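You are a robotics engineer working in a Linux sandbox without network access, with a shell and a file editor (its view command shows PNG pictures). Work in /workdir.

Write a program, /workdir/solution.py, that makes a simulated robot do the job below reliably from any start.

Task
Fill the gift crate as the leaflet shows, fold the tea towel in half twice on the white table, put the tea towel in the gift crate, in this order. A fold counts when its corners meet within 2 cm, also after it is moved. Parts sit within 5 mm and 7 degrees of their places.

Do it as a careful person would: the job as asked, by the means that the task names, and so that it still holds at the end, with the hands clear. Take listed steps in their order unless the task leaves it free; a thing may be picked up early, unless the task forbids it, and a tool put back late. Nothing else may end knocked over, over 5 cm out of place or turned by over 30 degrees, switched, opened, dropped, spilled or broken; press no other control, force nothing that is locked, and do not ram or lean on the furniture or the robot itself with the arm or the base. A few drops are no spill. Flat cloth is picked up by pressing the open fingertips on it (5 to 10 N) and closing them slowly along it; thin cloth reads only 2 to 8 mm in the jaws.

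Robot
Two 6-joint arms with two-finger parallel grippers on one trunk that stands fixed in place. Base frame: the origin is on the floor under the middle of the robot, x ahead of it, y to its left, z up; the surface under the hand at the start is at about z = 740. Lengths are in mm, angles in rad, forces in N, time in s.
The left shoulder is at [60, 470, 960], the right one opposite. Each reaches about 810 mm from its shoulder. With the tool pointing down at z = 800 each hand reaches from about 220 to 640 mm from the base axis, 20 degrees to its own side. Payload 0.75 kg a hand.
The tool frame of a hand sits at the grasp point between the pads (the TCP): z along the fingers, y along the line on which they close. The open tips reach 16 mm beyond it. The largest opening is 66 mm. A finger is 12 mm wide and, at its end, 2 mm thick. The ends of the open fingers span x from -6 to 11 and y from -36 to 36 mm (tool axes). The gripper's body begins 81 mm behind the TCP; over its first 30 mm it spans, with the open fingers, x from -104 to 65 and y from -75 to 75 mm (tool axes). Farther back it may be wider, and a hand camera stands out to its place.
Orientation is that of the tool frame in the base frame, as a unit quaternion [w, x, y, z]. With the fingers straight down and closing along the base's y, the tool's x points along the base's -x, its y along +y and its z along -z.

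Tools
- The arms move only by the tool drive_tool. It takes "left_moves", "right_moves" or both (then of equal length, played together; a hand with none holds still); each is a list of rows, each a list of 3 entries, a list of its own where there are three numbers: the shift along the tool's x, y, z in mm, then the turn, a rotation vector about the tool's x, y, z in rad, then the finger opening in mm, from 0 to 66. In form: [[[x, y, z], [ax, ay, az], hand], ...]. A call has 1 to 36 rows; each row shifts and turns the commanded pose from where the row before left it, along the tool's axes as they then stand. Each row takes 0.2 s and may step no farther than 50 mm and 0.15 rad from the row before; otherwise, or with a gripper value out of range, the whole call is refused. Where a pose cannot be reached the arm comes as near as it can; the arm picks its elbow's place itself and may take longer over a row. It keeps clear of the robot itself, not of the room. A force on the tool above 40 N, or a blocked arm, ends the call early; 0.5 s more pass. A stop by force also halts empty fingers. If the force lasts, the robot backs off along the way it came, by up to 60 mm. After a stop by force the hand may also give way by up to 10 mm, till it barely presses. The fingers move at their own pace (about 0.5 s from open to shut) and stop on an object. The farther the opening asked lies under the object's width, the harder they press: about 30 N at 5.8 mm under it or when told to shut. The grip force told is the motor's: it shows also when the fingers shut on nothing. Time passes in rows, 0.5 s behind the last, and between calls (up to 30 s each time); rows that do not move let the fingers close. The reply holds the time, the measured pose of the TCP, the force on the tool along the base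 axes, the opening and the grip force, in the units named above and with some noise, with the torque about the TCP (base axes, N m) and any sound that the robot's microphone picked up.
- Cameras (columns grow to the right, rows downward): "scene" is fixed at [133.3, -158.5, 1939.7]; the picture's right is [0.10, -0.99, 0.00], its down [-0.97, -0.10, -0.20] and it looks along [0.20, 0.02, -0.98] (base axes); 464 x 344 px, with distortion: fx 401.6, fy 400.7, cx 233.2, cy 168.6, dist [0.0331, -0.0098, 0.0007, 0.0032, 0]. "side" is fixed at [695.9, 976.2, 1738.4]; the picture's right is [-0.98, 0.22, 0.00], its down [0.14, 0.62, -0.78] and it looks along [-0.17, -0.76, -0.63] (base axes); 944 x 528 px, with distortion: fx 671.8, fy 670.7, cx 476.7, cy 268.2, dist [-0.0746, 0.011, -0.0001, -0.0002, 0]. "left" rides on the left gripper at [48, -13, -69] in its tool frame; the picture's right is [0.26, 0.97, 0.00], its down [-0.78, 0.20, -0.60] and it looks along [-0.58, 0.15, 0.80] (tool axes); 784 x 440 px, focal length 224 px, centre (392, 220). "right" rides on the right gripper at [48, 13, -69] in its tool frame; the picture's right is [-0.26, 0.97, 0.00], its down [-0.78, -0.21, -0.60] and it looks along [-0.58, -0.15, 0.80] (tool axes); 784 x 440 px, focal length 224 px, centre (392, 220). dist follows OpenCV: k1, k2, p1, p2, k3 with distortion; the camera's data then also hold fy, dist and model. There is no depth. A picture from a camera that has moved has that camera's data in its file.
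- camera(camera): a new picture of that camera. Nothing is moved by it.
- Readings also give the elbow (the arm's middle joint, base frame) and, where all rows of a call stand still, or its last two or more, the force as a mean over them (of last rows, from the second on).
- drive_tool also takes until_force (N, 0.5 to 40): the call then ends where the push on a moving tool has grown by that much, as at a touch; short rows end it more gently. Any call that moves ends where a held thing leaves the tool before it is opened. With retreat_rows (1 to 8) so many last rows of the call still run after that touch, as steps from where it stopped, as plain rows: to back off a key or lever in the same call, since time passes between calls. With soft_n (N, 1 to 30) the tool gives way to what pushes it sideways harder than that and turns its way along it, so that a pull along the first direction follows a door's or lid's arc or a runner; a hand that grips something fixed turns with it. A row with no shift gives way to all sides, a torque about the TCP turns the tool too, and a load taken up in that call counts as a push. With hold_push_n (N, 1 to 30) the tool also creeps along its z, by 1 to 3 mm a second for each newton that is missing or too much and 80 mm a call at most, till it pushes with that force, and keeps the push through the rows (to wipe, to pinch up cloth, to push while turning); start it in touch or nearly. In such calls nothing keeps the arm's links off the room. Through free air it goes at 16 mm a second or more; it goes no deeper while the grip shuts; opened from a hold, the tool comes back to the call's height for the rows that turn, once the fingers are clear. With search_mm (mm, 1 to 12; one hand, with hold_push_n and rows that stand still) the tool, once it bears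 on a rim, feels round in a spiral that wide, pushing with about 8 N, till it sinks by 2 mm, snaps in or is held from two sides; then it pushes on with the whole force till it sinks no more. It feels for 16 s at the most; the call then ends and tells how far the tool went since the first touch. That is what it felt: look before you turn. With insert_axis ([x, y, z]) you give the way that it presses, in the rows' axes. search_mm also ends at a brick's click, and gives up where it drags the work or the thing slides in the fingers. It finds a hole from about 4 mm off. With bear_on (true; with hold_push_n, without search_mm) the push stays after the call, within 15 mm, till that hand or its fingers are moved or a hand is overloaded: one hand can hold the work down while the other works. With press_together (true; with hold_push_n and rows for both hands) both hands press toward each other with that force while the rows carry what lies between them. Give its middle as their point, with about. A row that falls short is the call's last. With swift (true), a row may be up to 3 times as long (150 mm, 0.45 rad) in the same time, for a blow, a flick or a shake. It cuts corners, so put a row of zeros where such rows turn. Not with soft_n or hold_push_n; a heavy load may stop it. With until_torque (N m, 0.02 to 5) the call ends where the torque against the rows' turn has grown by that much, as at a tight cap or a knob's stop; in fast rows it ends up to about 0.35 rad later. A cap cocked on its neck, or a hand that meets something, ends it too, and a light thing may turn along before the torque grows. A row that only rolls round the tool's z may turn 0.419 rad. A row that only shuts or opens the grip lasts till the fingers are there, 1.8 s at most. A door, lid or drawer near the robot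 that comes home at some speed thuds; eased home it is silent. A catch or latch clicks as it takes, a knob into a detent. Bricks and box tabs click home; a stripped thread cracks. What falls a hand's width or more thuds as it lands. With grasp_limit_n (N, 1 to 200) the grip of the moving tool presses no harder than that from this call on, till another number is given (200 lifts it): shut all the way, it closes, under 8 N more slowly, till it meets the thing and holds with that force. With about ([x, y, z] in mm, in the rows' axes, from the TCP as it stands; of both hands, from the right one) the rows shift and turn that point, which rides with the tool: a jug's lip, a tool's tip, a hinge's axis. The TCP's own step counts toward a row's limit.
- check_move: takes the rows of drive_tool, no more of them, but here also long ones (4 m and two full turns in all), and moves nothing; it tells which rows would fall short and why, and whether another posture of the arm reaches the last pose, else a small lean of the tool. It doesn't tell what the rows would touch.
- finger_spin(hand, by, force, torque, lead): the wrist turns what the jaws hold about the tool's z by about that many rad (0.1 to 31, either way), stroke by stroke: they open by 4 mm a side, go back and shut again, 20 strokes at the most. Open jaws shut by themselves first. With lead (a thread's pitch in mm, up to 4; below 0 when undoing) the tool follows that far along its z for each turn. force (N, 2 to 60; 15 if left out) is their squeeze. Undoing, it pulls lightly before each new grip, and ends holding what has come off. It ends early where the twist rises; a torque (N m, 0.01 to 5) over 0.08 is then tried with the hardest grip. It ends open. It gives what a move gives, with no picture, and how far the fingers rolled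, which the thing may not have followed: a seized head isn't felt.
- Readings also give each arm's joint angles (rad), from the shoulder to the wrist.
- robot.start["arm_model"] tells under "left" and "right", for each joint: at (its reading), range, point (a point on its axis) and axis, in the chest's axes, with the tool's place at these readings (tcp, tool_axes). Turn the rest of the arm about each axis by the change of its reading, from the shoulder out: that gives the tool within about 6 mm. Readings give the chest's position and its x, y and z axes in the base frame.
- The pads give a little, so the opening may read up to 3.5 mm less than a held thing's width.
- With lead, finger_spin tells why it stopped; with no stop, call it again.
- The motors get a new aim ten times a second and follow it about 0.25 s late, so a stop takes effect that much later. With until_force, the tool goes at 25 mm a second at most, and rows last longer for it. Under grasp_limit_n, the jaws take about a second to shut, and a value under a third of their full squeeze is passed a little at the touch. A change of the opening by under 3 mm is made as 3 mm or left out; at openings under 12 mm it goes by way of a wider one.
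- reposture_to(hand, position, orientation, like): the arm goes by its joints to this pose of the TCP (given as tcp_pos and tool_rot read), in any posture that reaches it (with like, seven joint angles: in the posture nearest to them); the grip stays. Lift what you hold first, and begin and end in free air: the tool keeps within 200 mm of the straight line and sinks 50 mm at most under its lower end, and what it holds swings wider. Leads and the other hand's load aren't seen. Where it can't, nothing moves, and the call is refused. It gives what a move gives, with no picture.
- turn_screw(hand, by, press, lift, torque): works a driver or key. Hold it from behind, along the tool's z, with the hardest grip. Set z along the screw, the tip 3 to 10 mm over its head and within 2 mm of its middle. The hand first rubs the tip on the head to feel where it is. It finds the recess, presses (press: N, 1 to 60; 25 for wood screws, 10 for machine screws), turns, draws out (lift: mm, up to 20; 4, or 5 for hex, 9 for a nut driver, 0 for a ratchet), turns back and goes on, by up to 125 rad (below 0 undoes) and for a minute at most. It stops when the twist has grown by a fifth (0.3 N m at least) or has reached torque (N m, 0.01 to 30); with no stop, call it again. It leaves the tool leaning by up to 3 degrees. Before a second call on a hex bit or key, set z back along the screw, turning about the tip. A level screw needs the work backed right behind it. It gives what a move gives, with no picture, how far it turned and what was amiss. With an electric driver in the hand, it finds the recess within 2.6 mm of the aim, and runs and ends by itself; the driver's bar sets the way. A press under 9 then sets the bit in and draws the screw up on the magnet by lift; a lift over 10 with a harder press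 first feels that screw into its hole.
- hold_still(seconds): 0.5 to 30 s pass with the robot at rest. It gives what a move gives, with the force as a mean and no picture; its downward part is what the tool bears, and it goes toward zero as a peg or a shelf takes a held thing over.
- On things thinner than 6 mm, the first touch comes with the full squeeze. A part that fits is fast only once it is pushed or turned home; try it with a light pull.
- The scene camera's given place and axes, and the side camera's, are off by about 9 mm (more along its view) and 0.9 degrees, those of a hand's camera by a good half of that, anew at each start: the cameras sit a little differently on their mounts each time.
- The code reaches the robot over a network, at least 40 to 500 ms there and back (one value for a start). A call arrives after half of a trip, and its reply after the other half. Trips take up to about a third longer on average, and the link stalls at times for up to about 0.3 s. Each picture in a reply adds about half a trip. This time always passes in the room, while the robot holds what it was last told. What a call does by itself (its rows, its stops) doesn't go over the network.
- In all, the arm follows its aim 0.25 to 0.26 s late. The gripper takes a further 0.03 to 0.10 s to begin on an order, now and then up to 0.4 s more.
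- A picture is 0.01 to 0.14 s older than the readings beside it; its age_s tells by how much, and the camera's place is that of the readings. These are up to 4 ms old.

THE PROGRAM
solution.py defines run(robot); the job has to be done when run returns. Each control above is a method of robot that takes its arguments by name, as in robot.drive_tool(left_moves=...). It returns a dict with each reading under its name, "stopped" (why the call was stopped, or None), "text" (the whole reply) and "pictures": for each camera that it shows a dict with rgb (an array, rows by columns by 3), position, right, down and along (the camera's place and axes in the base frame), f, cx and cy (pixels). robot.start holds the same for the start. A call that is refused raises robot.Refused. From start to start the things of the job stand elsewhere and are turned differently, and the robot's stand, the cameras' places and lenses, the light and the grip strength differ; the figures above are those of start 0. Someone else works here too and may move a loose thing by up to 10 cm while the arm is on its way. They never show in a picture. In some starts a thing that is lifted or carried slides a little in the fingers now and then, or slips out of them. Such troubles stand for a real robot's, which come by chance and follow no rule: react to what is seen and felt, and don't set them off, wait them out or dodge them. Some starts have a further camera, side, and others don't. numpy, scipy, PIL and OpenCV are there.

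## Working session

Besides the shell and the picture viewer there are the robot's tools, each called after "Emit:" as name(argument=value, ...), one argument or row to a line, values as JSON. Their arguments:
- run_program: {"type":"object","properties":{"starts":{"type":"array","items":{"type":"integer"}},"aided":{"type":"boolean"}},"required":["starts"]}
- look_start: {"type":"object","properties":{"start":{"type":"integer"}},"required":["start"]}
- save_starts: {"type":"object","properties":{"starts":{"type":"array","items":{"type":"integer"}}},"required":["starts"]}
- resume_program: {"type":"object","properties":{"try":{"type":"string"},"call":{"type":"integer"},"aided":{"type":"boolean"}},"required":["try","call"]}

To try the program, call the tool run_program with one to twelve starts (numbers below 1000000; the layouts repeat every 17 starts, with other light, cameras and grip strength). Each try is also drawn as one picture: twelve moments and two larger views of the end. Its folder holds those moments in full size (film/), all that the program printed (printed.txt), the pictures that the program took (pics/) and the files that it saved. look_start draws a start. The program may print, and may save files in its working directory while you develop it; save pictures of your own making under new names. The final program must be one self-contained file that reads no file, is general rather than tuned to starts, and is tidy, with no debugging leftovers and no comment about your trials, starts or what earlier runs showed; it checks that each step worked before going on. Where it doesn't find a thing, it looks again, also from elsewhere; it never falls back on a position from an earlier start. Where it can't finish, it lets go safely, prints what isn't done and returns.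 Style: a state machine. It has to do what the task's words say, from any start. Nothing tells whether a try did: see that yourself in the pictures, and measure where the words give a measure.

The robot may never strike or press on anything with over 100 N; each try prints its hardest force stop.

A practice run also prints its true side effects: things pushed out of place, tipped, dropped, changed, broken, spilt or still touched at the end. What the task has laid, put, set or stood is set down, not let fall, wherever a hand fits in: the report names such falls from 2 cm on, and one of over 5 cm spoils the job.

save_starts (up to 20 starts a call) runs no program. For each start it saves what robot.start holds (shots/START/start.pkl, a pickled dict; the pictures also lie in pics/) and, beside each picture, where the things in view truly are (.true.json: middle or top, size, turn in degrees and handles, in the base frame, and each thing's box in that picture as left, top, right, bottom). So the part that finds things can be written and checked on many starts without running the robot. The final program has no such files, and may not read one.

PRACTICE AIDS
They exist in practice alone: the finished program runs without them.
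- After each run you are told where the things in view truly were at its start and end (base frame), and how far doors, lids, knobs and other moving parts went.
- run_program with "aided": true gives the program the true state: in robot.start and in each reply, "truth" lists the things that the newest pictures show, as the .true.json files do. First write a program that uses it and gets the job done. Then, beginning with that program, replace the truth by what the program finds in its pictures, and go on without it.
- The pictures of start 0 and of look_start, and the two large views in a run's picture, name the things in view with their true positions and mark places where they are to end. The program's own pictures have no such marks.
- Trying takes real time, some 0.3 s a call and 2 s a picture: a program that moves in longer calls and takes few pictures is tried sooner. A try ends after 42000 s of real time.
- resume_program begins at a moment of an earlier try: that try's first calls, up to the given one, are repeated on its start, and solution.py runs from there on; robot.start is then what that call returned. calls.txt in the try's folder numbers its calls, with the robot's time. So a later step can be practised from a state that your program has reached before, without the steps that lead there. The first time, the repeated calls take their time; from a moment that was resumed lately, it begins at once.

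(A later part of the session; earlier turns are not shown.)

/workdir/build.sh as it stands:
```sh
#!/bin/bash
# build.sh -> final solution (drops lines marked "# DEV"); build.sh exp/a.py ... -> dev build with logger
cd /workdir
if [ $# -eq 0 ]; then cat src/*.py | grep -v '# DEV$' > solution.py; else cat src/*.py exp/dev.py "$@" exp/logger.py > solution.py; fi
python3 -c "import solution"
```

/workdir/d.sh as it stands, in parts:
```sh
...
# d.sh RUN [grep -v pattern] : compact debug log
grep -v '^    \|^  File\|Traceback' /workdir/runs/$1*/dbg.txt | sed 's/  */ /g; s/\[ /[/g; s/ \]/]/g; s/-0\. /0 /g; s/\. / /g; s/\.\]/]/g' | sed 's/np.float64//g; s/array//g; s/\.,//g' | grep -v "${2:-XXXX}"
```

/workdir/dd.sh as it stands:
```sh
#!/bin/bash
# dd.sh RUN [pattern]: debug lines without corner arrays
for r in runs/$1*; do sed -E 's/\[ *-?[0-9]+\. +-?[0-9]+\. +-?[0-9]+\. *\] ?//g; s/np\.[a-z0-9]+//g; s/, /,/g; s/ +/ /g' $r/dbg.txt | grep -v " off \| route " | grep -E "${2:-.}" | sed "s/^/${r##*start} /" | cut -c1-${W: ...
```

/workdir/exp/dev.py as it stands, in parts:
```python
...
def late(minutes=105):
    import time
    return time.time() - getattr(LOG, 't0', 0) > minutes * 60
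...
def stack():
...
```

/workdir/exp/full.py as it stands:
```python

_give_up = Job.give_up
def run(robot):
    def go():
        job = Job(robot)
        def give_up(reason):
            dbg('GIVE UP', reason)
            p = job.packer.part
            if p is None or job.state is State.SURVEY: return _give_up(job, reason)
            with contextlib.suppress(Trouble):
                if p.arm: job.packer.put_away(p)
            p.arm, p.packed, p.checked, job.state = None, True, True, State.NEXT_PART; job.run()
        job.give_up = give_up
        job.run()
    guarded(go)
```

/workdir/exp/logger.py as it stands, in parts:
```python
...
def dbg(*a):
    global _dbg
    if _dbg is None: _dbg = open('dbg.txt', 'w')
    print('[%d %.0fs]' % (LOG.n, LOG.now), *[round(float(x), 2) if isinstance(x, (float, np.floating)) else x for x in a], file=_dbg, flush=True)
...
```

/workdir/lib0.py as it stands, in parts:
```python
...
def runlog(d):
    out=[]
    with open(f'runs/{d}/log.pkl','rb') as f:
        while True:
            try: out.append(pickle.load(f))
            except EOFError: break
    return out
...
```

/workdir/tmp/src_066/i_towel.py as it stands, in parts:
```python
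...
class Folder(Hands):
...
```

```bash
cd /workdir && cat > tmp/rt.py <<'E'
import sys,glob; sys.path.insert(0,'/workdir')
from lib0 import *
for p in sys.argv[1:]:
    ds=sorted(glob.glob('runs/%s_*'%p))
    for d in ds[:3]:
        try: L=[(r['time_s'],t,n) for n,name,kw,r,t in runlog(d.split('/')[1]) if 'time_s' in r]
        except Exception as e: continue
        print(d,len(ds),'calls',L[-1][2],'sim %.0f real %.0f ratio %.2f'%(L[-1][0]-L[1][0],L[-1][1]-L[1][1],(L[-1][1]-L[1][1])/(L[-1][0]-L[1][0])))
E
python tmp/rt.py 038 039 040 041 042 043 044 045 046 047 048 055 056 057 058 059; ls -la --time-style=full-iso runs/062_start391; tail -2 runs/062_start391/calls.txt | cut -c1-200; find . -type f | wc -l
```

```text
runs/038_start102 1 calls 32 sim 42 real 241 ratio 5.71
runs/039_start102 1 calls 39 sim 53 real 439 ratio 8.32
runs/040_start102 1 calls 33 sim 45 real 316 ratio 7.00
runs/041_start102 1 calls 75 sim 131 real 970 ratio 7.43
runs/042_start102 1 calls 23 sim 34 real 370 ratio 10.83
runs/043_start102 1 calls 49 sim 76 real 939 ratio 12.32
runs/044_start102 1 calls 31 sim 47 real 283 ratio 6.00
runs/045_start102 1 calls 82 sim 148 real 1064 ratio 7.22
runs/046_start102 1 calls 88 sim 160 real 1308 ratio 8.17
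runs/047_start102 1 calls 88 sim 138 real 1055 ratio 7.62
runs/048_start102 1 calls 90 sim 137 real 1380 ratio 10.05
runs/055_start178 1 calls 37 sim 48 real 159 ratio 3.29
runs/056_start178 1 calls 79 sim 103 real 475 ratio 4.61
runs/057_start178 1 calls 45 sim 59 real 217 ratio 3.72
runs/058_start178 1 calls 76 sim 102 real 370 ratio 3.61
runs/059_start178 1 calls 72 sim 113 real 498 ratio 4.41
total 1404
drwxr-xr-x   2 agent agent    4096 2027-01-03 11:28:39.556846443 +0000 .
drwxr-xr-x 259 agent agent   12288 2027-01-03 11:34:35.304861447 +0000 ..
-rw-r--r--   1 agent agent   11134 1970-01-01 00:00:00.000000000 +0000 calls.txt
-rw-r--r--   1 agent agent 1236596 1970-01-01 00:00:00.000000000 +0000 film.png
-rw-r--r--   1 agent agent      54 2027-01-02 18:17:41.910462084 +0000 printed.txt
-rw-r--r--   1 agent agent  164548 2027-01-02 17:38:25.793475949 +0000 solution.py
514 949.4 s camera
515 952.0 s drive_tool
29764
```

```bash
cd /workdir && rm -rf runs/0[0-5]*_*/im runs/060_*/im && find . -type f | wc -l
cat > exp/once.py <<'E'

AGAIN = 36
def demand(self, met, complaint):
    if not met: dbg('REJECT', complaint, stack())
    return met
Folder.demand = demand
_checkpoint = checkpoint
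def checkpoint(job):
    _checkpoint(job)
    if late(64): raise RuntimeError('cut off')
E
./build.sh exp/full.py exp/once.py && mkdir -p tmp/src_067 && cp src/* tmp/src_067/
```

```text
10438
```

Emit:
run_program(
  starts=[451,452,453,457,458,459,462,463,465,466,435,441],
  aided=true,
)

```text
start 451: the program ran to its end; ended at 1038 s after 587 calls; force stops 0; side effects: none; picture: runs/067_start451/film.png
truly, at the start (base frame, mm): gift crate middle [429.0, -357.0, 760.0], turned 98.0 degrees; crate divider middle [433.0, 318.0, 767.0], turned 156.0 degrees; rhubarb sauce jar middle [498.0, -66.0, 768.0], turned 117.0 degrees; chia jam jar middle [475.0, 9.0, 768.0], turned 92.0 degrees; maple syrup jar middle [684.0, -236.0, 768.0], turned -93.0 degrees; chutney jar middle [348.0, -92.0, 768.0], turned 125.0 degrees; jam spoon middle [580.0, 388.0, 804.0], turned -90.0 degrees; syrup dipper middle [580.0, 332.0, 800.0], turned -90.0 degrees; tea towel middle [370.0, 48.0, 760.0], its own corners [[502.0, 65.0, 741.0], [397.0, 92.0, 741.0], [247.0, -15.0, 741.0], [314.0, 88.0, 755.0]], 20% lying open; white table top [530.0, 0.0, 740.0], turned 90.0 degrees; gift crate top [459.0, -352.0, 746.0], turned -82.0 degrees; slotted block middle [433.0, 318.0, 749.0], turned -114.0 degrees
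truly, at the end (base frame, mm): gift crate middle [428.0, -354.0, 760.0], turned 98.0 degrees; crate divider middle [360.0, -362.0, 767.0], turned -82.0 degrees; rhubarb sauce jar middle [341.0, -435.0, 774.0], turned -84.0 degrees; chia jam jar middle [333.0, -381.0, 774.0], turned -79.0 degrees; maple syrup jar middle [324.0, -324.0, 774.0], turned -141.0 degrees; chutney jar middle [315.0, -273.0, 774.0], turned 27.0 degrees; jam spoon middle [359.0, -474.0, 798.0], turned 98.0 degrees; syrup dipper middle [326.0, -477.0, 795.0], turned -134.0 degrees; tea towel middle [454.0, -354.0, 751.0], its own corners [[499.0, -241.0, 753.0], [500.0, -244.0, 752.0], [495.0, -238.0, 748.0], [496.0, -242.0, 755.0]], 25% lying open; white table top [530.0, 0.0, 740.0], turned 90.0 degrees; gift crate top [458.0, -349.0, 746.0], turned -82.0 degrees
truly, parts that move: door lever turns from 0 (shut) to 40 (open) degrees: -0 at the start, -0 to -0 on the way, -0 at the end; light switch rocker turns from -7 (shut) to 7 (open) degrees: 7 at the start, 7 to 7 on the way, 7 at the end
began 11:40:14
The crate is filled, and the folded towel lies in it.
Not done: the towel's corners were not seen to meet.
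ended 12:21:47 real 2493 cpu 52 sim 1037.9

start 452: the program ran to its end; ended at 1282 s after 871 calls; force stops 0; side effects: none; picture: runs/067_start452/film.png
truly, at the start (base frame, mm): gift crate middle [416.0, -375.0, 760.0], turned 85.0 degrees; crate divider middle [442.0, 295.0, 767.0], turned -146.0 degrees; rhubarb sauce jar middle [467.0, -155.0, 768.0], turned -81.0 degrees; chia jam jar middle [671.0, -229.0, 768.0], turned 155.0 degrees; maple syrup jar middle [675.0, -331.0, 768.0], turned 62.0 degrees; chutney jar middle [493.0, -22.0, 768.0], turned -121.0 degrees; jam spoon middle [612.0, 395.0, 804.0], turned -112.0 degrees; syrup dipper middle [591.0, 343.0, 800.0], turned -112.0 degrees; tea towel middle [434.0, 98.0, 760.0], its own corners [[554.0, 112.0, 741.0], [461.0, 144.0, 741.0], [309.0, 22.0, 741.0], [399.0, 148.0, 776.0]], 20% lying open; white table top [530.0, 0.0, 740.0], turned 90.0 degrees; gift crate top [446.0, -378.0, 746.0], turned -95.0 degrees; slotted block middle [442.0, 295.0, 749.0], turned -56.0 degrees
truly, at the end (base frame, mm): gift crate middle [422.0, -365.0, 760.0], turned 84.0 degrees; crate divider middle [354.0, -357.0, 767.0], turned -96.0 degrees; rhubarb sauce jar middle [319.0, -424.0, 774.0], turned -147.0 degrees; chia jam jar middle [320.0, -368.0, 774.0], turned 104.0 degrees; maple syrup jar middle [328.0, -314.0, 774.0], turned 99.0 degrees; chutney jar middle [332.0, -261.0, 774.0], turned 34.0 degrees; jam spoon middle [325.0, -464.0, 798.0], turned -97.0 degrees; syrup dipper middle [295.0, -459.0, 795.0], turned 136.0 degrees; tea towel middle [446.0, -370.0, 752.0], its own corners [[519.0, -271.0, 749.0], [521.0, -279.0, 749.0], [516.0, -269.0, 747.0], [518.0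, -272.0, 761.0]], 25% lying open; white table top [530.0, 0.0, 740.0], turned 90.0 degrees; gift crate top [452.0, -368.0, 746.0], turned -96.0 degrees
truly, parts that move: door lever turns from 0 (shut) to 40 (open) degrees: -0 at the start, -0 to -0 on the way, -0 at the end
began 11:39:56
The crate is filled, and the folded towel lies in it.
Not done: the towel's corners were not seen to meet.
ended 12:41:49 real 3714 cpu 74 sim 1282.2

start 453: the program ran to its end; ended at 1489 s after 1059 calls; force stops 2, the hardest at 49 N; side effects: tea towel is still touched; picture: runs/067_start453/film.png
truly, at the start (base frame, mm): gift crate middle [416.0, -197.0, 760.0], turned 88.0 degrees; crate divider middle [433.0, 356.0, 767.0], turned 173.0 degrees; rhubarb sauce jar middle [614.0, -245.0, 768.0], turned -117.0 degrees; chia jam jar middle [710.0, -309.0, 768.0], turned 8.0 degrees; maple syrup jar middle [606.0, -352.0, 768.0], turned -138.0 degrees; chutney jar middle [626.0, 107.0, 768.0], turned -39.0 degrees; jam spoon middle [628.0, 311.0, 804.0], turned -89.0 degrees; syrup dipper middle [629.0, 255.0, 800.0], turned -89.0 degrees; tea towel middle [423.0, 128.0, 759.0], its own corners [[544.0, 137.0, 741.0], [464.0, 177.0, 741.0], [285.0, 76.0, 743.0], [392.0, 123.0, 767.0]], 19% lying open; white table top [580.0, 0.0, 740.0], turned 90.0 degrees; gift crate top [446.0, -198.0, 746.0], turned -92.0 degrees; slotted block middle [433.0, 356.0, 749.0], turned -97.0 degrees
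truly, at the end (base frame, mm): gift crate middle [426.0, -401.0, 760.0], turned 92.0 degrees; crate divider middle [359.0, -404.0, 783.0], turned -89.0 degrees; rhubarb sauce jar middle [332.0, -475.0, 774.0], turned -3.0 degrees; chia jam jar middle [325.0, -417.0, 774.0], turned -27.0 degrees; maple syrup jar middle [324.0, -365.0, 774.0], turned -36.0 degrees; chutney jar middle [322.0, -309.0, 774.0], turned 127.0 degrees; jam spoon middle [344.0, -514.0, 798.0], turned 91.0 degrees; syrup dipper middle [315.0, -512.0, 795.0], turned 92.0 degrees; tea towel middle [360.0, 163.0, 940.0], its own corners [[402.0, 201.0, 914.0], [366.0, 182.0, 1158.0], [333.0, 189.0, 810.0], [354.0, 119.0, 746.0]], 11% lying open; white table top [580.0, 0.0, 740.0], turned 90.0 degrees; gift crate top [457.0, -400.0, 746.0], turned -88.0 degrees
truly, parts that move: light switch rocker turns from -7 (shut) to 7 (open) degrees: 7 at the start, 7 to 7 on the way, 7 at the end; door lever turns from 0 (shut) to 40 (open) degrees: -0 at the start, -0 to -0 on the way, -0 at the end
began 11:39:57
RuntimeError('cut off')
ended 12:45:30 real 3932 cpu 101 sim 1489.3

start 457: the program ran to its end; ended at 1183 s after 832 calls; force stops 0; side effects: none; picture: runs/067_start457/film.png
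truly, at the start (base frame, mm): gift crate middle [460.0, -175.0, 760.0], turned 10.0 degrees; crate divider middle [419.0, 278.0, 767.0], turned -169.0 degrees; rhubarb sauce jar middle [474.0, -396.0, 768.0], turned 84.0 degrees; chia jam jar middle [583.0, 73.0, 768.0], turned 22.0 degrees; maple syrup jar middle [675.0, -241.0, 768.0], turned 95.0 degrees; chutney jar middle [740.0, -330.0, 768.0], turned 178.0 degrees; jam spoon middle [625.0, 389.0, 804.0], turned -74.0 degrees; syrup dipper middle [640.0, 335.0, 800.0], turned -74.0 degrees; tea towel middle [382.0, 110.0, 760.0], its own corners [[491.0, 130.0, 741.0], [413.0, 170.0, 741.0], [249.0, 55.0, 743.0], [339.0, 148.0, 767.0]], 20% lying open; white table top [530.0, 0.0, 740.0], turned 90.0 degrees; gift crate top [465.0, -205.0, 746.0], turned -170.0 degrees
truly, at the end (base frame, mm): gift crate middle [462.0, -391.0, 760.0], turned 10.0 degrees; crate divider middle [449.0, -324.0, 767.0], turned 10.0 degrees; rhubarb sauce jar middle [379.0, -303.0, 774.0], turned 166.0 degrees; chia jam jar middle [432.0, -295.0, 774.0], turned 0.0 degrees; maple syrup jar middle [486.0, -287.0, 774.0], turned -135.0 degrees; chutney jar middle [538.0, -278.0, 774.0], turned 142.0 degrees; jam spoon middle [341.0, -323.0, 798.0], turned -170.0 degrees; syrup dipper middle [336.0, -295.0, 794.0], turned 145.0 degrees; tea towel middle [474.0, -420.0, 752.0], its own corners [[360.0, -374.0, 748.0], [366.0, -366.0, 749.0], [365.0, -366.0, 747.0], [372.0, -371.0, 757.0]], 25% lying open; white table top [530.0, 0.0, 740.0], turned 90.0 degrees; gift crate top [467.0, -421.0, 746.0], turned -170.0 degrees
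truly, parts that move: door lever turns from 0 (shut) to 40 (open) degrees: -0 at the start, -0 to -0 on the way, -0 at the end; light switch rocker turns from -7 (shut) to 7 (open) degrees: 7 at the start, 7 to 7 on the way, 7 at the end
began 11:39:55
The crate is filled, and the folded towel lies in it.
Not done: the towel's corners were not seen to meet.
ended 12:39:53 real 3599 cpu 66 sim 1183.3

start 458: the program ran to its end; ended at 915 s after 613 calls; force stops 0; side effects: none; picture: runs/067_start458/film.png
truly, at the start (base frame, mm): gift crate middle [399.0, -280.0, 760.0], turned -91.0 degrees; crate divider middle [413.0, 239.0, 767.0], turned 169.0 degrees; rhubarb sauce jar middle [678.0, -324.0, 768.0], turned -147.0 degrees; chia jam jar middle [488.0, -91.0, 768.0], turned -76.0 degrees; maple syrup jar middle [634.0, -453.0, 768.0], turned 78.0 degrees; chutney jar middle [558.0, 30.0, 768.0], turned -152.0 degrees; jam spoon middle [596.0, 303.0, 804.0], turned -107.0 degrees; syrup dipper middle [580.0, 249.0, 800.0], turned -107.0 degrees; tea towel middle [389.0, 57.0, 763.0], its own corners [[494.0, 74.0, 741.0], [394.0, 99.0, 741.0], [276.0, -8.0, 741.0], [339.0, 91.0, 774.0]], 17% lying open; white table top [530.0, -50.0, 740.0], turned 90.0 degrees; gift crate top [368.0, -280.0, 746.0], turned 89.0 degrees
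truly, at the end (base frame, mm): gift crate middle [400.0, -393.0, 760.0], turned -90.0 degrees; crate divider middle [467.0, -391.0, 767.0], turned 90.0 degrees; rhubarb sauce jar middle [497.0, -324.0, 774.0], turned -174.0 degrees; chia jam jar middle [499.0, -379.0, 774.0], turned -75.0 degrees; maple syrup jar middle [502.0, -436.0, 774.0], turned 35.0 degrees; chutney jar middle [501.0, -488.0, 774.0], turned 178.0 degrees; jam spoon middle [485.0, -282.0, 798.0], turned -90.0 degrees; syrup dipper middle [513.0, -285.0, 795.0], turned 29.0 degrees; tea towel middle [362.0, -398.0, 750.0], its own corners [[427.0, -297.0, 750.0], [431.0, -295.0, 748.0], [426.0, -292.0, 748.0], [422.0, -297.0, 756.0]], 25% lying open; white table top [530.0, -50.0, 740.0], turned 90.0 degrees; gift crate top [370.0, -393.0, 746.0], turned 90.0 degrees
truly, parts that move: door lever turns from 0 (shut) to 40 (open) degrees: -0 at the start, -0 to -0 on the way, -0 at the end; light switch rocker turns from -7 (shut) to 7 (open) degrees: 7 at the start, 7 to 7 on the way, 7 at the end
began 11:39:57
The crate is filled, and the folded towel lies in it.
Not done: the towel's corners were not seen to meet.
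ended 12:16:41 real 2204 cpu 51 sim 914.6

start 459: the program ran to its end; ended at 949 s after 657 calls; force stops 0; side effects: none; picture: runs/067_start459/film.png
truly, at the start (base frame, mm): gift crate middle [435.0, -477.0, 760.0], turned 89.0 degrees; crate divider middle [405.0, 265.0, 767.0], turned -156.0 degrees; rhubarb sauce jar middle [480.0, -222.0, 768.0], turned 139.0 degrees; chia jam jar middle [489.0, -75.0, 768.0], turned 174.0 degrees; maple syrup jar middle [676.0, -356.0, 768.0], turned -68.0 degrees; chutney jar middle [568.0, -186.0, 768.0], turned 53.0 degrees; jam spoon middle [516.0, 164.0, 804.0], turned -68.0 degrees; syrup dipper middle [537.0, 112.0, 800.0], turned -68.0 degrees; tea towel middle [377.0, 31.0, 761.0], its own corners [[489.0, 39.0, 741.0], [388.0, 41.0, 741.0], [265.0, -34.0, 741.0], [336.0, 56.0, 791.0]], 18% lying open; white table top [530.0, -100.0, 740.0], turned 90.0 degrees; gift crate top [465.0, -477.0, 746.0], turned -91.0 degrees; slotted block middle [405.0, 265.0, 749.0], turned -66.0 degrees
truly, at the end (base frame, mm): gift crate middle [437.0, -477.0, 760.0], turned 90.0 degrees; crate divider middle [370.0, -477.0, 767.0], turned 90.0 degrees; rhubarb sauce jar middle [337.0, -545.0, 774.0], turned 143.0 degrees; chia jam jar middle [337.0, -489.0, 774.0], turned -5.0 degrees; maple syrup jar middle [337.0, -436.0, 774.0], turned 143.0 degrees; chutney jar middle [340.0, -381.0, 774.0], turned -21.0 degrees; jam spoon middle [350.0, -585.0, 798.0], turned 89.0 degrees; syrup dipper middle [322.0, -583.0, 795.0], turned -123.0 degrees; tea towel middle [461.0, -480.0, 752.0], its own corners [[535.0, -382.0, 755.0], [527.0, -379.0, 747.0], [531.0, -384.0, 749.0], [535.0, -384.0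, 750.0]], 26% lying open; white table top [530.0, -100.0, 740.0], turned 90.0 degrees; gift crate top [467.0, -478.0, 746.0], turned -90.0 degrees
truly, parts that move: door lever turns from 0 (shut) to 40 (open) degrees: -0 at the start, -0 to -0 on the way, -0 at the end
began 11:40:15
The crate is filled, and the folded towel lies in it.
ended 12:20:06 real 2392 cpu 59 sim 948.6

start 462: the program ran to its end; ended at 1399 s after 886 calls; force stops 0; side effects: none; picture: runs/067_start462/film.png
truly, at the start (base frame, mm): gift crate middle [482.0, -356.0, 760.0], turned -179.0 degrees; crate divider middle [405.0, 380.0, 767.0], turned -158.0 degrees; rhubarb sauce jar middle [506.0, -117.0, 768.0], turned 51.0 degrees; chia jam jar middle [358.0, -37.0, 768.0], turned -5.0 degrees; maple syrup jar middle [689.0, -253.0, 768.0], turned -65.0 degrees; chutney jar middle [554.0, 69.0, 768.0], turned 144.0 degrees; jam spoon middle [693.0, 426.0, 804.0], turned -64.0 degrees; syrup dipper middle [717.0, 376.0, 800.0], turned -64.0 degrees; tea towel middle [418.0, 170.0, 759.0], its own corners [[531.0, 177.0, 741.0], [452.0, 222.0, 741.0], [290.0, 106.0, 741.0], [380.0, 194.0, 776.0]], 19% lying open; white table top [580.0, 50.0, 740.0], turned 90.0 degrees; gift crate top [482.0, -325.0, 746.0], turned 1.0 degrees; slotted block middle [405.0, 380.0, 749.0], turned -68.0 degrees
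truly, at the end (base frame, mm): gift crate middle [492.0, -352.0, 760.0], turned -177.0 degrees; crate divider middle [496.0, -420.0, 767.0], turned 3.0 degrees; rhubarb sauce jar middle [564.0, -446.0, 774.0], turned 98.0 degrees; chia jam jar middle [510.0, -450.0, 774.0], turned -107.0 degrees; maple syrup jar middle [455.0, -453.0, 774.0], turned -7.0 degrees; chutney jar middle [401.0, -456.0, 774.0], turned 163.0 degrees; jam spoon middle [604.0, -434.0, 798.0], turned -177.0 degrees; syrup dipper middle [604.0, -464.0, 795.0], turned -129.0 degrees; tea towel middle [457.0, -18.0, 746.0], its own corners [[516.0, 82.0, 759.0], [504.0, 90.0, 742.0], [498.0, 92.0, 744.0], [508.0, 91.0, 747.0]], 25% lying open; white table top [580.0, 50.0, 740.0], turned 90.0 degrees; gift crate top [491.0, -322.0, 746.0], turned 3.0 degrees; gift crate leaflet middle [768.0, 121.0, 873.0], turned -90.0 degrees; slotted block middle [405.0, 380.0, 749.0], turned -68.0 degrees; spoon holder middle [704.0, 403.0, 760.0], turned -64.0 degrees
truly, parts that move: door lever turns from 0 (shut) to 40 (open) degrees: -0 at the start, -0 to -0 on the way, -0 at the end; light switch rocker turns from -7 (shut) to 7 (open) degrees: 7 at the start, 7 to 7 on the way, 7 at the end
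began 11:39:57
RuntimeError('cut off')
ended 12:44:03 real 3846 cpu 74 sim 1399.0

start 463: the program ran to its end; ended at 1192 s after 770 calls; force stops 1, the hardest at 45 N; side effects: none; picture: runs/067_start463/film.png
truly, at the start (base frame, mm): gift crate middle [423.0, -270.0, 760.0], turned 93.0 degrees; crate divider middle [379.0, 354.0, 767.0], turned -173.0 degrees; rhubarb sauce jar middle [657.0, -268.0, 768.0], turned 170.0 degrees; chia jam jar middle [476.0, 32.0, 768.0], turned 152.0 degrees; maple syrup jar middle [675.0, -358.0, 768.0], turned -171.0 degrees; chutney jar middle [425.0, -54.0, 768.0], turned -148.0 degrees; jam spoon middle [593.0, 372.0, 804.0], turned -85.0 degrees; syrup dipper middle [598.0, 316.0, 800.0], turned -85.0 degrees; tea towel middle [384.0, 94.0, 760.0], its own corners [[495.0, 97.0, 741.0], [427.0, 143.0, 741.0], [238.0, 52.0, 741.0], [362.0, 95.0, 777.0]], 20% lying open; white table top [530.0, 0.0, 740.0], turned 90.0 degrees; gift crate top [453.0, -268.0, 746.0], turned -87.0 degrees; gift crate leaflet middle [722.0, 34.0, 873.0], turned -96.0 degrees
truly, at the end (base frame, mm): gift crate middle [422.0, -377.0, 760.0], turned 93.0 degrees; crate divider middle [354.0, -381.0, 767.0], turned 93.0 degrees; rhubarb sauce jar middle [327.0, -451.0, 774.0], turned -38.0 degrees; chia jam jar middle [324.0, -395.0, 774.0], turned 93.0 degrees; maple syrup jar middle [321.0, -340.0, 774.0], turned 149.0 degrees; chutney jar middle [317.0, -284.0, 774.0], turned -69.0 degrees; jam spoon middle [342.0, -489.0, 798.0], turned 93.0 degrees; syrup dipper middle [312.0, -491.0, 795.0], turned 83.0 degrees; tea towel middle [454.0, -378.0, 752.0], its own corners [[519.0, -281.0, 757.0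], [519.0, -273.0, 750.0], [521.0, -275.0, 754.0], [524.0, -284.0, 753.0]], 25% lying open; white table top [530.0, 0.0, 740.0], turned 90.0 degrees; gift crate top [452.0, -375.0, 746.0], turned -87.0 degrees; slotted block middle [379.0, 354.0, 749.0], turned -83.0 degrees
truly, parts that move: door lever turns from 0 (shut) to 40 (open) degrees: -0 at the start, -0 to -0 on the way, -0 at the end; light switch rocker turns from -7 (shut) to 7 (open) degrees: 7 at the start, 7 to 7 on the way, 7 at the end
began 11:40:16
The crate is filled, and the folded towel lies in it.
ended 12:35:16 real 3301 cpu 63 sim 1192.0

start 465: the program ran to its end; ended at 1023 s after 743 calls; force stops 0; side effects: none; picture: runs/067_start465/film.png
truly, at the start (base frame, mm): gift crate middle [618.0, -385.0, 760.0], turned -56.0 degrees; crate divider middle [406.0, 348.0, 767.0], turned 161.0 degrees; rhubarb sauce jar middle [390.0, -142.0, 768.0], turned -9.0 degrees; chia jam jar middle [606.0, 75.0, 768.0], turned -43.0 degrees; maple syrup jar middle [626.0, -142.0, 768.0], turned -131.0 degrees; chutney jar middle [513.0, -124.0, 768.0], turned 68.0 degrees; jam spoon middle [646.0, 442.0, 804.0], turned -105.0 degrees; syrup dipper middle [632.0, 388.0, 800.0], turned -105.0 degrees; tea towel middle [456.0, 157.0, 759.0], its own corners [[571.0, 124.0, 741.0], [517.0, 190.0, 741.0], [313.0, 144.0, 741.0], [440.0, 207.0, 782.0]], 19% lying open; white table top [580.0, 50.0, 740.0], turned 90.0 degrees; gift crate top [592.0, -402.0, 746.0], turned 124.0 degrees
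truly, at the end (base frame, mm): gift crate middle [619.0, -385.0, 760.0], turned -56.0 degrees; crate divider middle [675.0, -346.0, 767.0], turned 124.0 degrees; rhubarb sauce jar middle [663.0, -276.0, 774.0], turned 39.0 degrees; chia jam jar middle [694.0, -319.0, 774.0], turned -53.0 degrees; maple syrup jar middle [720.0, -364.0, 774.0], turned 143.0 degrees; chutney jar middle [756.0, -408.0, 774.0], turned 71.0 degrees; jam spoon middle [631.0, -247.0, 798.0], turned 123.0 degrees; syrup dipper middle [655.0, -232.0, 794.0], turned -177.0 degrees; tea towel middle [583.0, -407.0, 752.0], its own corners [[576.0, -286.0, 756.0], [591.0, -290.0, 751.0], [587.0, -289.0, 750.0], [568.0, -288.0, 761.0]], 25% lying open; white table top [580.0, 50.0, 740.0], turned 90.0 degrees; gift crate top [594.0, -402.0, 746.0], turned 124.0 degrees; slotted block middle [406.0, 351.0, 749.0], turned -108.0 degrees
truly, parts that move: door lever turns from 0 (shut) to 40 (open) degrees: -0 at the start, -0 to -0 on the way, -0 at the end
began 11:40:15
The crate is filled, and the folded towel lies in it.
Not done: the towel's corners were not seen to meet.
ended 12:25:30 real 2715 cpu 49 sim 1023.4

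start 466: the program ran to its end; ended at 1170 s after 712 calls; force stops 0; side effects: none; picture: runs/067_start466/film.png
truly, at the start (base frame, mm): gift crate middle [444.0, -220.0, 760.0], turned -6.0 degrees; crate divider middle [461.0, 216.0, 767.0], turned -171.0 degrees; rhubarb sauce jar middle [719.0, -279.0, 768.0], turned 163.0 degrees; chia jam jar middle [432.0, -439.0, 768.0], turned 117.0 degrees; maple syrup jar middle [667.0, -420.0, 768.0], turned 120.0 degrees; chutney jar middle [631.0, -338.0, 768.0], turned -93.0 degrees; jam spoon middle [619.0, 352.0, 804.0], turned -76.0 degrees; syrup dipper middle [633.0, 298.0, 800.0], turned -76.0 degrees; tea towel middle [434.0, 32.0, 760.0], its own corners [[557.0, 34.0, 741.0], [475.0, 75.0, 741.0], [309.0, -28.0, 741.0], [418.0, 63.0, 786.0]], 19% lying open; white table top [580.0, -50.0, 740.0], turned 90.0 degrees; gift crate top [440.0, -250.0, 746.0], turned 174.0 degrees; slotted block middle [461.0, 216.0, 749.0], turned -81.0 degrees
truly, at the end (base frame, mm): gift crate middle [442.0, -426.0, 760.0], turned -5.0 degrees; crate divider middle [448.0, -358.0, 767.0], turned -5.0 degrees; rhubarb sauce jar middle [382.0, -322.0, 774.0], turned -112.0 degrees; chia jam jar middle [438.0, -327.0, 774.0], turned 67.0 degrees; maple syrup jar middle [490.0, -331.0, 774.0], turned 172.0 degrees; chutney jar middle [547.0, -336.0, 774.0], turned -68.0 degrees; jam spoon middle [344.0, -331.0, 798.0], turned 173.0 degrees; syrup dipper middle [345.0, -301.0, 794.0], turned 126.0 degrees; tea towel middle [447.0, -457.0, 752.0], its own corners [[350.0, -383.0, 758.0], [358.0, -384.0, 747.0], [350.0, -392.0, 749.0], [350.0, -375.0, 755.0]], 26% lying open; white table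 top [580.0, -50.0, 740.0], turned 90.0 degrees; gift crate top [439.0, -456.0, 746.0], turned 175.0 degrees
truly, parts that move: door lever turns from 0 (shut) to 40 (open) degrees: -0 at the start, -0 to -0 on the way, -0 at the end; light switch rocker turns from -7 (shut) to 7 (open) degrees: 7 at the start, 7 to 7 on the way, 7 at the end
began 11:40:16
The crate is filled, and the folded towel lies in it.
Not done: the towel's corners were not seen to meet.
ended 12:29:30 real 2955 cpu 62 sim 1170.2

start 435: the program ran to its end; ended at 880 s after 662 calls; force stops 0; side effects: none; picture: runs/067_start435/film.png
truly, at the start (base frame, mm): gift crate middle [416.0, -375.0, 760.0], turned 85.0 degrees; crate divider middle [442.0, 295.0, 767.0], turned -146.0 degrees; rhubarb sauce jar middle [467.0, -155.0, 768.0], turned -81.0 degrees; chia jam jar middle [671.0, -229.0, 768.0], turned 155.0 degrees; maple syrup jar middle [675.0, -331.0, 768.0], turned 62.0 degrees; chutney jar middle [493.0, -22.0, 768.0], turned -121.0 degrees; jam spoon middle [612.0, 395.0, 804.0], turned -112.0 degrees; syrup dipper middle [591.0, 343.0, 800.0], turned -112.0 degrees; tea towel middle [434.0, 98.0, 760.0], its own corners [[554.0, 112.0, 741.0], [461.0, 144.0, 741.0], [309.0, 22.0, 741.0], [399.0, 148.0, 776.0]], 20% lying open; white table top [530.0, 0.0, 740.0], turned 90.0 degrees; gift crate top [446.0, -378.0, 746.0], turned -95.0 degrees; slotted block middle [442.0, 295.0, 749.0], turned -56.0 degrees; gift crate leaflet middle [731.0, 70.0, 873.0], turned -86.0 degrees
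truly, at the end (base frame, mm): gift crate middle [418.0, -370.0, 760.0], turned 85.0 degrees; crate divider middle [350.0, -363.0, 767.0], turned -95.0 degrees; rhubarb sauce jar middle [315.0, -430.0, 774.0], turned 35.0 degrees; chia jam jar middle [316.0, -371.0, 774.0], turned 120.0 degrees; maple syrup jar middle [322.0, -318.0, 774.0], turned 11.0 degrees; chutney jar middle [329.0, -266.0, 774.0], turned 157.0 degrees; jam spoon middle [321.0, -470.0, 798.0], turned -95.0 degrees; syrup dipper middle [293.0, -468.0, 795.0], turned -12.0 degrees; tea towel middle [437.0, -370.0, 751.0], its own corners [[514.0, -277.0, 755.0], [509.0, -279.0, 752.0], [509.0, -269.0, 750.0], [513.0, -276.0, 756.0]], 25% lying open; white table top [530.0, 0.0, 740.0], turned 90.0 degrees; gift crate top [448.0, -373.0, 746.0], turned -95.0 degrees
truly, parts that move: door lever turns from 0 (shut) to 40 (open) degrees: -0 at the start, -0 to -0 on the way, -0 at the end
began 11:40:11
The crate is filled, and the folded towel lies in it.
ended 12:16:58 real 2207 cpu 58 sim 880.2

start 441: the program ran to its end; ended at 1373 s after 816 calls; force stops 0; side effects: none; picture: runs/067_start441/film.png
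truly, at the start (base frame, mm): gift crate middle [399.0, -280.0, 760.0], turned -91.0 degrees; crate divider middle [413.0, 238.0, 767.0], turned 169.0 degrees; rhubarb sauce jar middle [678.0, -324.0, 768.0], turned -147.0 degrees; chia jam jar middle [488.0, -91.0, 768.0], turned -76.0 degrees; maple syrup jar middle [634.0, -453.0, 768.0], turned 78.0 degrees; chutney jar middle [558.0, 30.0, 768.0], turned -152.0 degrees; jam spoon middle [597.0, 303.0, 804.0], turned -107.0 degrees; syrup dipper middle [580.0, 249.0, 800.0], turned -107.0 degrees; tea towel middle [389.0, 57.0, 763.0], its own corners [[494.0, 74.0, 741.0], [394.0, 99.0, 741.0], [276.0, -8.0, 741.0], [339.0, 91.0, 774.0]], 17% lying open; white table top [530.0, -50.0, 740.0], turned 90.0 degrees; gift crate top [368.0, -280.0, 746.0], turned 89.0 degrees; gift crate leaflet middle [725.0, -52.0, 873.0], turned -88.0 degrees
truly, at the end (base frame, mm): gift crate middle [396.0, -394.0, 760.0], turned -91.0 degrees; crate divider middle [464.0, -394.0, 767.0], turned 89.0 degrees; rhubarb sauce jar middle [497.0, -327.0, 774.0], turned -178.0 degrees; chia jam jar middle [496.0, -380.0, 774.0], turned -78.0 degrees; maple syrup jar middle [493.0, -436.0, 774.0], turned 32.0 degrees; chutney jar middle [493.0, -491.0, 774.0], turned 177.0 degrees; jam spoon middle [484.0, -288.0, 798.0], turned -91.0 degrees; syrup dipper middle [514.0, -288.0, 794.0], turned 30.0 degrees; tea towel middle [357.0, -395.0, 751.0], its own corners [[416.0, -292.0, 750.0], [421.0, -293.0, 749.0], [419.0, -290.0, 748.0], [412.0, -289.0, 764.0]], 25% lying open; white table top [530.0, -50.0, 740.0], turned 90.0 degrees; gift crate top [366.0, -393.0, 746.0], turned 89.0 degrees
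truly, parts that move: door lever turns from 0 (shut) to 40 (open) degrees: -0 at the start, -0 to -0 on the way, -0 at the end; light switch rocker turns from -7 (shut) to 7 (open) degrees: 7 at the start, 7 to 7 on the way, 7 at the end
began 11:39:57
The crate is filled, and the folded towel lies in it.
Not done: the towel's corners were not seen to meet.
ended 12:42:45 real 3769 cpu 62 sim 1372.8
```

```bash
cd /workdir; W=210 ./dd.sh 067 'TROUBLE|REJECT|CYCLE|FLAP|CHECK2|GIVE UP|NOT SEATED' | sed -E 's/true.*\) L2/L2/; s/np.float64//g' | cut -c1-170
```

```text
435 [73 96s] TROUBLE PICK it is not where it was [('pick',1844),('take',1830),('close_in',1809)]
435 [346 379s] CYCLE 1
435 [590 774s] FLAP 0.19 ((0.10419836503585833),((30.0),(34.0)),(-0.09999999999999998)) true ((24.0),(-38.0),(4.0)) ((25.0),(-39.0),(6.0))
435 [630 838s] CHECK2 0.09 4 0.1 8 L2 (1,-6,2) L3 (2,-1,5) L4 (6,-2,7) max 9
435 [661 877s] CHECK2 0.09 10 2.8 6 L2 (0,-10,2) L3 (5,-8,5) L4 (4,-7,6) max 10
441 [297 428s] CYCLE 1
441 [469 752s] FLAP 0.09 ((0.10259335393032765),((30.0),(19.0)),(-0.15000000000000002)) true ((19.0),(-56.0),(-2.0)) ((28.0),(-46.0),(11.0))
441 [510 830s] CHECK2 0.25 26 36.9 19 L2 (3,-6,1) L3 (-28,31,-2) L4 (-30,25,17) max 48
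441 [510 830s] REJECT the corners do not meet L2 (3,-6,1) L3 (-28,31,-2) L4 (-30,25,17) max 48
441 [542 884s] CHECK2 0.14 26 33.9 22 L2 (8,-13,-1) L3 (-24,21,-2) L4 (-30,20,13) max 52
441 [542 884s] REJECT the corners do not meet L2 (8,-13,-1) L3 (-24,21,-2) L4 (-30,20,13) max 52
441 [542 884s] TROUBLE CHECK_STOWED again [('check_stowed',3424)]
441 [549 894s] CYCLE 2
441 [715 1209s] FLAP 0.21 ((0.024505916155026064),((30.0),(31.0)),(-0.04999999999999999)) true ((28.0),(-29.0),(-4.0)) ((27.0),(-33.0),(14.0))
441 [760 1289s] CHECK2 0.19 1 -0.6 6 L2 (1,-4,1) L3 (-5,-1,1) L4 (-4,3,14) max 15
441 [760 1289s] REJECT the corners do not meet L2 (1,-4,1) L3 (-5,-1,1) L4 (-4,3,14) max 15
441 [791 1337s] CHECK2 0.24 6 4.0 6 L2 (2,-3,1) L3 (-3,-2,2) L4 (-7,1,16) max 17
441 [791 1337s] REJECT the corners do not meet L2 (2,-3,1) L3 (-3,-2,2) L4 (-7,1,16) max 17
451 [34 54s] TROUBLE PICK stopped in row 4 (left hand): the held thing left the tool; the commanded pose is now the measured one [('pick',1844),('take',1833),('move',847)
451 [324 504s] CYCLE 1
451 [515 898s] FLAP 0.25 ((0.10946218267555163),((28.0),(31.0)),(-0.2)) true ((21.0),(-33.0),(0.0)) ((23.0),(-27.0),(0.0))
451 [555 981s] CHECK2 0.12 4 -0.8 6 L2 (3,-5,3) L3 (-1,-2,4) L4 (4,-3,4) max 6
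451 [586 1034s] CHECK2 0.19 5 1.3 4 L2 (5,-6,4) L3 (4,-3,5) L4 (1,-4,7) max 8
451 [586 1034s] REJECT the corners do not meet L2 (5,-6,4) L3 (4,-3,5) L4 (1,-4,7) max 8
452 [198 247s] TROUBLE PICK it is not where it was [('pick',1844),('take',1830),('close_in',1809)]
452 [212 261s] TROUBLE PICK no hand can take it [('pick',1843)]
452 [312 380s] TROUBLE HAND_OVER stopped in row 26 (left hand): the held thing left the tool; the commanded pose is now the measured one [('hand_over',1864),('go',1423),(
452 [360 440s] CYCLE 1
452 [494 676s] FLAP 0.13 ((0.07523037545431877),((36.0),(29.0)),(-0.04999999999999999)) true ((31.0),(-25.0),(15.0)) ((29.0),(-28.0),(14.0))
452 [540 748s] CHECK2 0.1 28 35.6 9 L2 (2,-1,1) L3 (7,-3,5) L4 (12,-13,9) max 19
452 [540 748s] REJECT the corners do not meet L2 (2,-1,1) L3 (7,-3,5) L4 (12,-13,9) max 19
452 [571 790s] CHECK2 0.09 7 6.8 10 L2 (3,-6,1) L3 (10,-6,4) L4 (5,-5,5) max 12
452 [571 790s] TROUBLE CHECK_STOWED again [('check_stowed',3424)]
452 [578 800s] CYCLE 2
452 [777 1140s] FLAP 0.13 ((0.05551095482765955),((23.0),(36.0)),(-0.15000000000000002)) true ((16.0),(-39.0),(-3.0)) ((22.0),(-33.0),(10.0))
452 [816 1212s] CHECK2 0.16 5 0.6 6 L2 (7,-5,3) L3 (-1,3,1) L4 (8,-1,13) max 15
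452 [846 1254s] CHECK2 0.31 25 18.0 9 L2 (5,-10,2) L3 (3,-2,2) L4 (2,-3,14) max 14
452 [846 1254s] REJECT the corners do not meet L2 (5,-10,2) L3 (3,-2,2) L4 (2,-3,14) max 14
453 [89 125s] TROUBLE PICK it is not where it was [('pick',1844),('take',1830),('close_in',1809)]
453 [260 328s] TROUBLE PICK it is not where it was [('pick',1844),('take',1830),('close_in',1809)]
453 [302 384s] TROUBLE PLACE the crate is not where it was [('place',2055),('line_up',2032),('watch',1924)]
453 [339 421s] NOT SEATED
453 [344 428s] TROUBLE PICK stopped in row 3 (right hand): the force on the tool passed its limit at 49 N (the readings are from after the stop); the commanded pose is no
453 [381 470s] TROUBLE PLACE stopped in row 2 (right hand): the force on the tool passed its limit at 48 N (the readings are from after the stop); the commanded pose is n
453 [517 621s] CYCLE 1
453 [998 1400s] TROUBLE SPREAD it does not lie flat [('spread',2833),('hang_again',2813)]
453 [1003 1409s] CYCLE 2
457 [311 395s] CYCLE 1
457 [738 1036s] FLAP 0.13 ((0.03666408518752684),((41.0),(29.0)),(0.04999999999999999)) true ((26.0),(-26.0),(-5.0)) ((31.0),(-23.0),(1.0))
457 [789 1114s] CHECK2 0.11 8 4.0 6 L2 (0,0,2) L3 (-6,7,1) L4 (0,0,6) max 10
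457 [800 1140s] CHECK2 0.12 7 3.1 6 L2 (0,0,2) L3 (-7,-5,2) L4 (-1,-2,6) max 8
457 [831 1181s] CHECK2 0.14 11 9.0 7 L2 (1,0,2) L3 (-5,-8,1) L4 (7,-5,10) max 15
457 [831 1181s] REJECT the corners do not meet L2 (1,0,2) L3 (-5,-8,1) L4 (7,-5,10) max 15
458 [34 49s] TROUBLE PICK stopped in row 4 (left hand): the held thing left the tool; the commanded pose is now the measured one [('pick',1844),('take',1833),('move',847)
458 [368 478s] CYCLE 1
458 [541 791s] FLAP 0.19 ((0.05809920287493897),((24.0),(36.0)),(-0.15000000000000002)) true ((18.0),(-39.0),(-1.0)) ((21.0),(-36.0),(7.0))
458 [581 866s] CHECK2 0.08 4 1.5 2 L2 (3,0,2) L3 (-3,-4,4) L4 (2,-6,7) max 9
458 [612 912s] CHECK2 0.12 9 7.8 2 L2 (5,-3,0) L3 (1,-5,2) L4 (-4,-5,8) max 12
458 [612 912s] REJECT the corners do not meet L2 (5,-3,0) L3 (1,-5,2) L4 (-4,-5,8) max 12
459 [73 98s] TROUBLE PICK it is not where it was [('pick',1844),('take',1830),('close_in',1812)]
459 [311 379s] CYCLE 1
459 [581 834s] FLAP 0.16 ((0.0919783939710036),((29.0),(31.0)),(0.0)) true ((31.0),(-35.0),(4.0)) ((31.0),(-31.0),(-1.0))
459 [625 904s] CHECK2 0.1 2 -0.8 3 L2 (0,-3,2) L3 (0,3,2) L4 (4,3,7) max 8
459 [656 946s] CHECK2 0.06 1 0.3 4 L2 (4,-5,2) L3 (8,-5,3) L4 (8,-3,8) max 11
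462 [132 177s] TROUBLE PICK it is not where it was [('pick',1844),('take',1830),('close_in',1809)]
462 [182 239s] NOT SEATED
462 [245 316s] NOT SEATED
462 [368 470s] CYCLE 1
462 [497 712s] FLAP 0.15 ((0.10537362214279289),((38.0),(26.0)),(0.0)) true ((32.0),(-5.0),(7.0)) ((31.0),(-24.0),(13.0))
462 [542 787s] CHECK2 0.09 28 34.1 9 L2 (-1,3,2) L3 (6,4,8) L4 (10,-14,17) max 25
462 [542 787s] REJECT the corners do not meet L2 (-1,3,2) L3 (6,4,8) L4 (10,-14,17) max 25
462 [553 814s] CHECK2 0.1 29 34.2 8 L2 (-3,-1,1) L3 (-4,6,9) L4 (13,6,17) max 23
462 [553 814s] REJECT the corners do not meet L2 (-3,-1,1) L3 (-4,6,9) L4 (13,6,17) max 23
462 [583 858s] CHECK2 0.19 10 8.9 7 L2 (-5,-2,2) L3 (-8,6,10) L4 (1,-3,15) max 15
462 [583 858s] REJECT the corners do not meet L2 (-5,-2,2) L3 (-8,6,10) L4 (1,-3,15) max 15
462 [583 858s] TROUBLE CHECK_STOWED again [('check_stowed',3424)]
462 [590 868s] CYCLE 2
462 [841 1319s] FLAP 0.32 ((0.1538366519590203),((29.0),(35.0)),(-0.2)) true ((13.0),(-24.0),(18.0)) ((21.0),(-35.0),(6.0))
463 [114 174s] TROUBLE PICK stopped in row 4 (right hand): the held thing left the tool; the commanded pose is now the measured one [('pick',1844),('take',1833),('move',8
463 [264 364s] TROUBLE PLACE stopped in row 3 (right hand): the force on the tool passed its limit at 45 N (the readings are from after the stop); the commanded pose is n
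463 [344 471s] CYCLE 1
463 [695 1067s] FLAP 0.14 ((0.06228066598570614),((32.0),(30.0)),(-0.09999999999999998)) true ((21.0),(-28.0),(11.0)) ((24.0),(-28.0),(6.0))
463 [737 1142s] CHECK2 0.2 8 5.4 2 L2 (-3,2,6) L3 (-3,-7,4) L4 (-5,-7,13) max 15
463 [737 1142s] REJECT the corners do not meet L2 (-3,2,6) L3 (-3,-7,4) L4 (-5,-7,13) max 15
463 [769 1188s] CHECK2 0.09 5 3.8 2 L2 (2,-2,4) L3 (5,-11,3) L4 (0,-8,7) max 12
465 [354 400s] CYCLE 1
465 [660 889s] FLAP 0.36 ((0.11091465980764237),((34.0),(23.0)),(0.15000000000000002)) true ((30.0),(-6.0),(6.0)) ((21.0),(-10.0),(7.0))
465 [660 889s] REJECT the upper corner is folded back left (2,-3,1) right (-9,-2,-2)
465 [700 954s] CHECK2 0.26 34 20.7 7 L2 (0,-2,2) L3 (-8,4,6) L4 (-15,5,10) max 18
465 [700 954s] REJECT the corners do not meet L2 (0,-2,2) L3 (-8,4,6) L4 (-15,5,10) max 18
465 [711 978s] CHECK2 0.15 17 15.2 7 L2 (1,-1,2) L3 (-10,-1,7) L4 (-15,-3,8) max 17
465 [711 978s] REJECT the corners do not meet L2 (1,-1,2) L3 (-10,-1,7) L4 (-15,-3,8) max 17
465 [742 1020s] CHECK2 0.3 30 22.5 9 L2 (4,-1,1) L3 (-11,3,6) L4 (-19,1,11) max 25
465 [742 1020s] REJECT the corners do not meet L2 (4,-1,1) L3 (-11,3,6) L4 (-19,1,11) max 25
466 [75 117s] TROUBLE PICK it is not where it was [('pick',1844),('take',1830),('close_in',1812)]
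466 [336 492s] NOT SEATED
466 [372 540s] CYCLE 1
466 [622 1009s] FLAP 0.27 ((0.13908231716529895),((29.0),(37.0)),(-0.15000000000000002)) true ((11.0),(-36.0),(4.0)) ((16.0),(-34.0),(4.0))
466 [668 1090s] CHECK2 0.11 2 -0.3 2 L2 (-4,0,1) L3 (6,2,7) L4 (6,0,10) max 13
466 [679 1118s] CHECK2 0.11 0 -0.4 3 L2 (-2,-4,1) L3 (-1,5,7) L4 (1,5,10) max 13
466 [711 1168s] CHECK2 0.16 7 9.5 7 L2 (-8,-8,2) L3 (-8,9,8) L4 (-8,1,11) max 18
466 [711 1168s] REJECT the corners do not meet L2 (-8,-8,2) L3 (-8,9,8) L4 (-8,1,11) max 18
```

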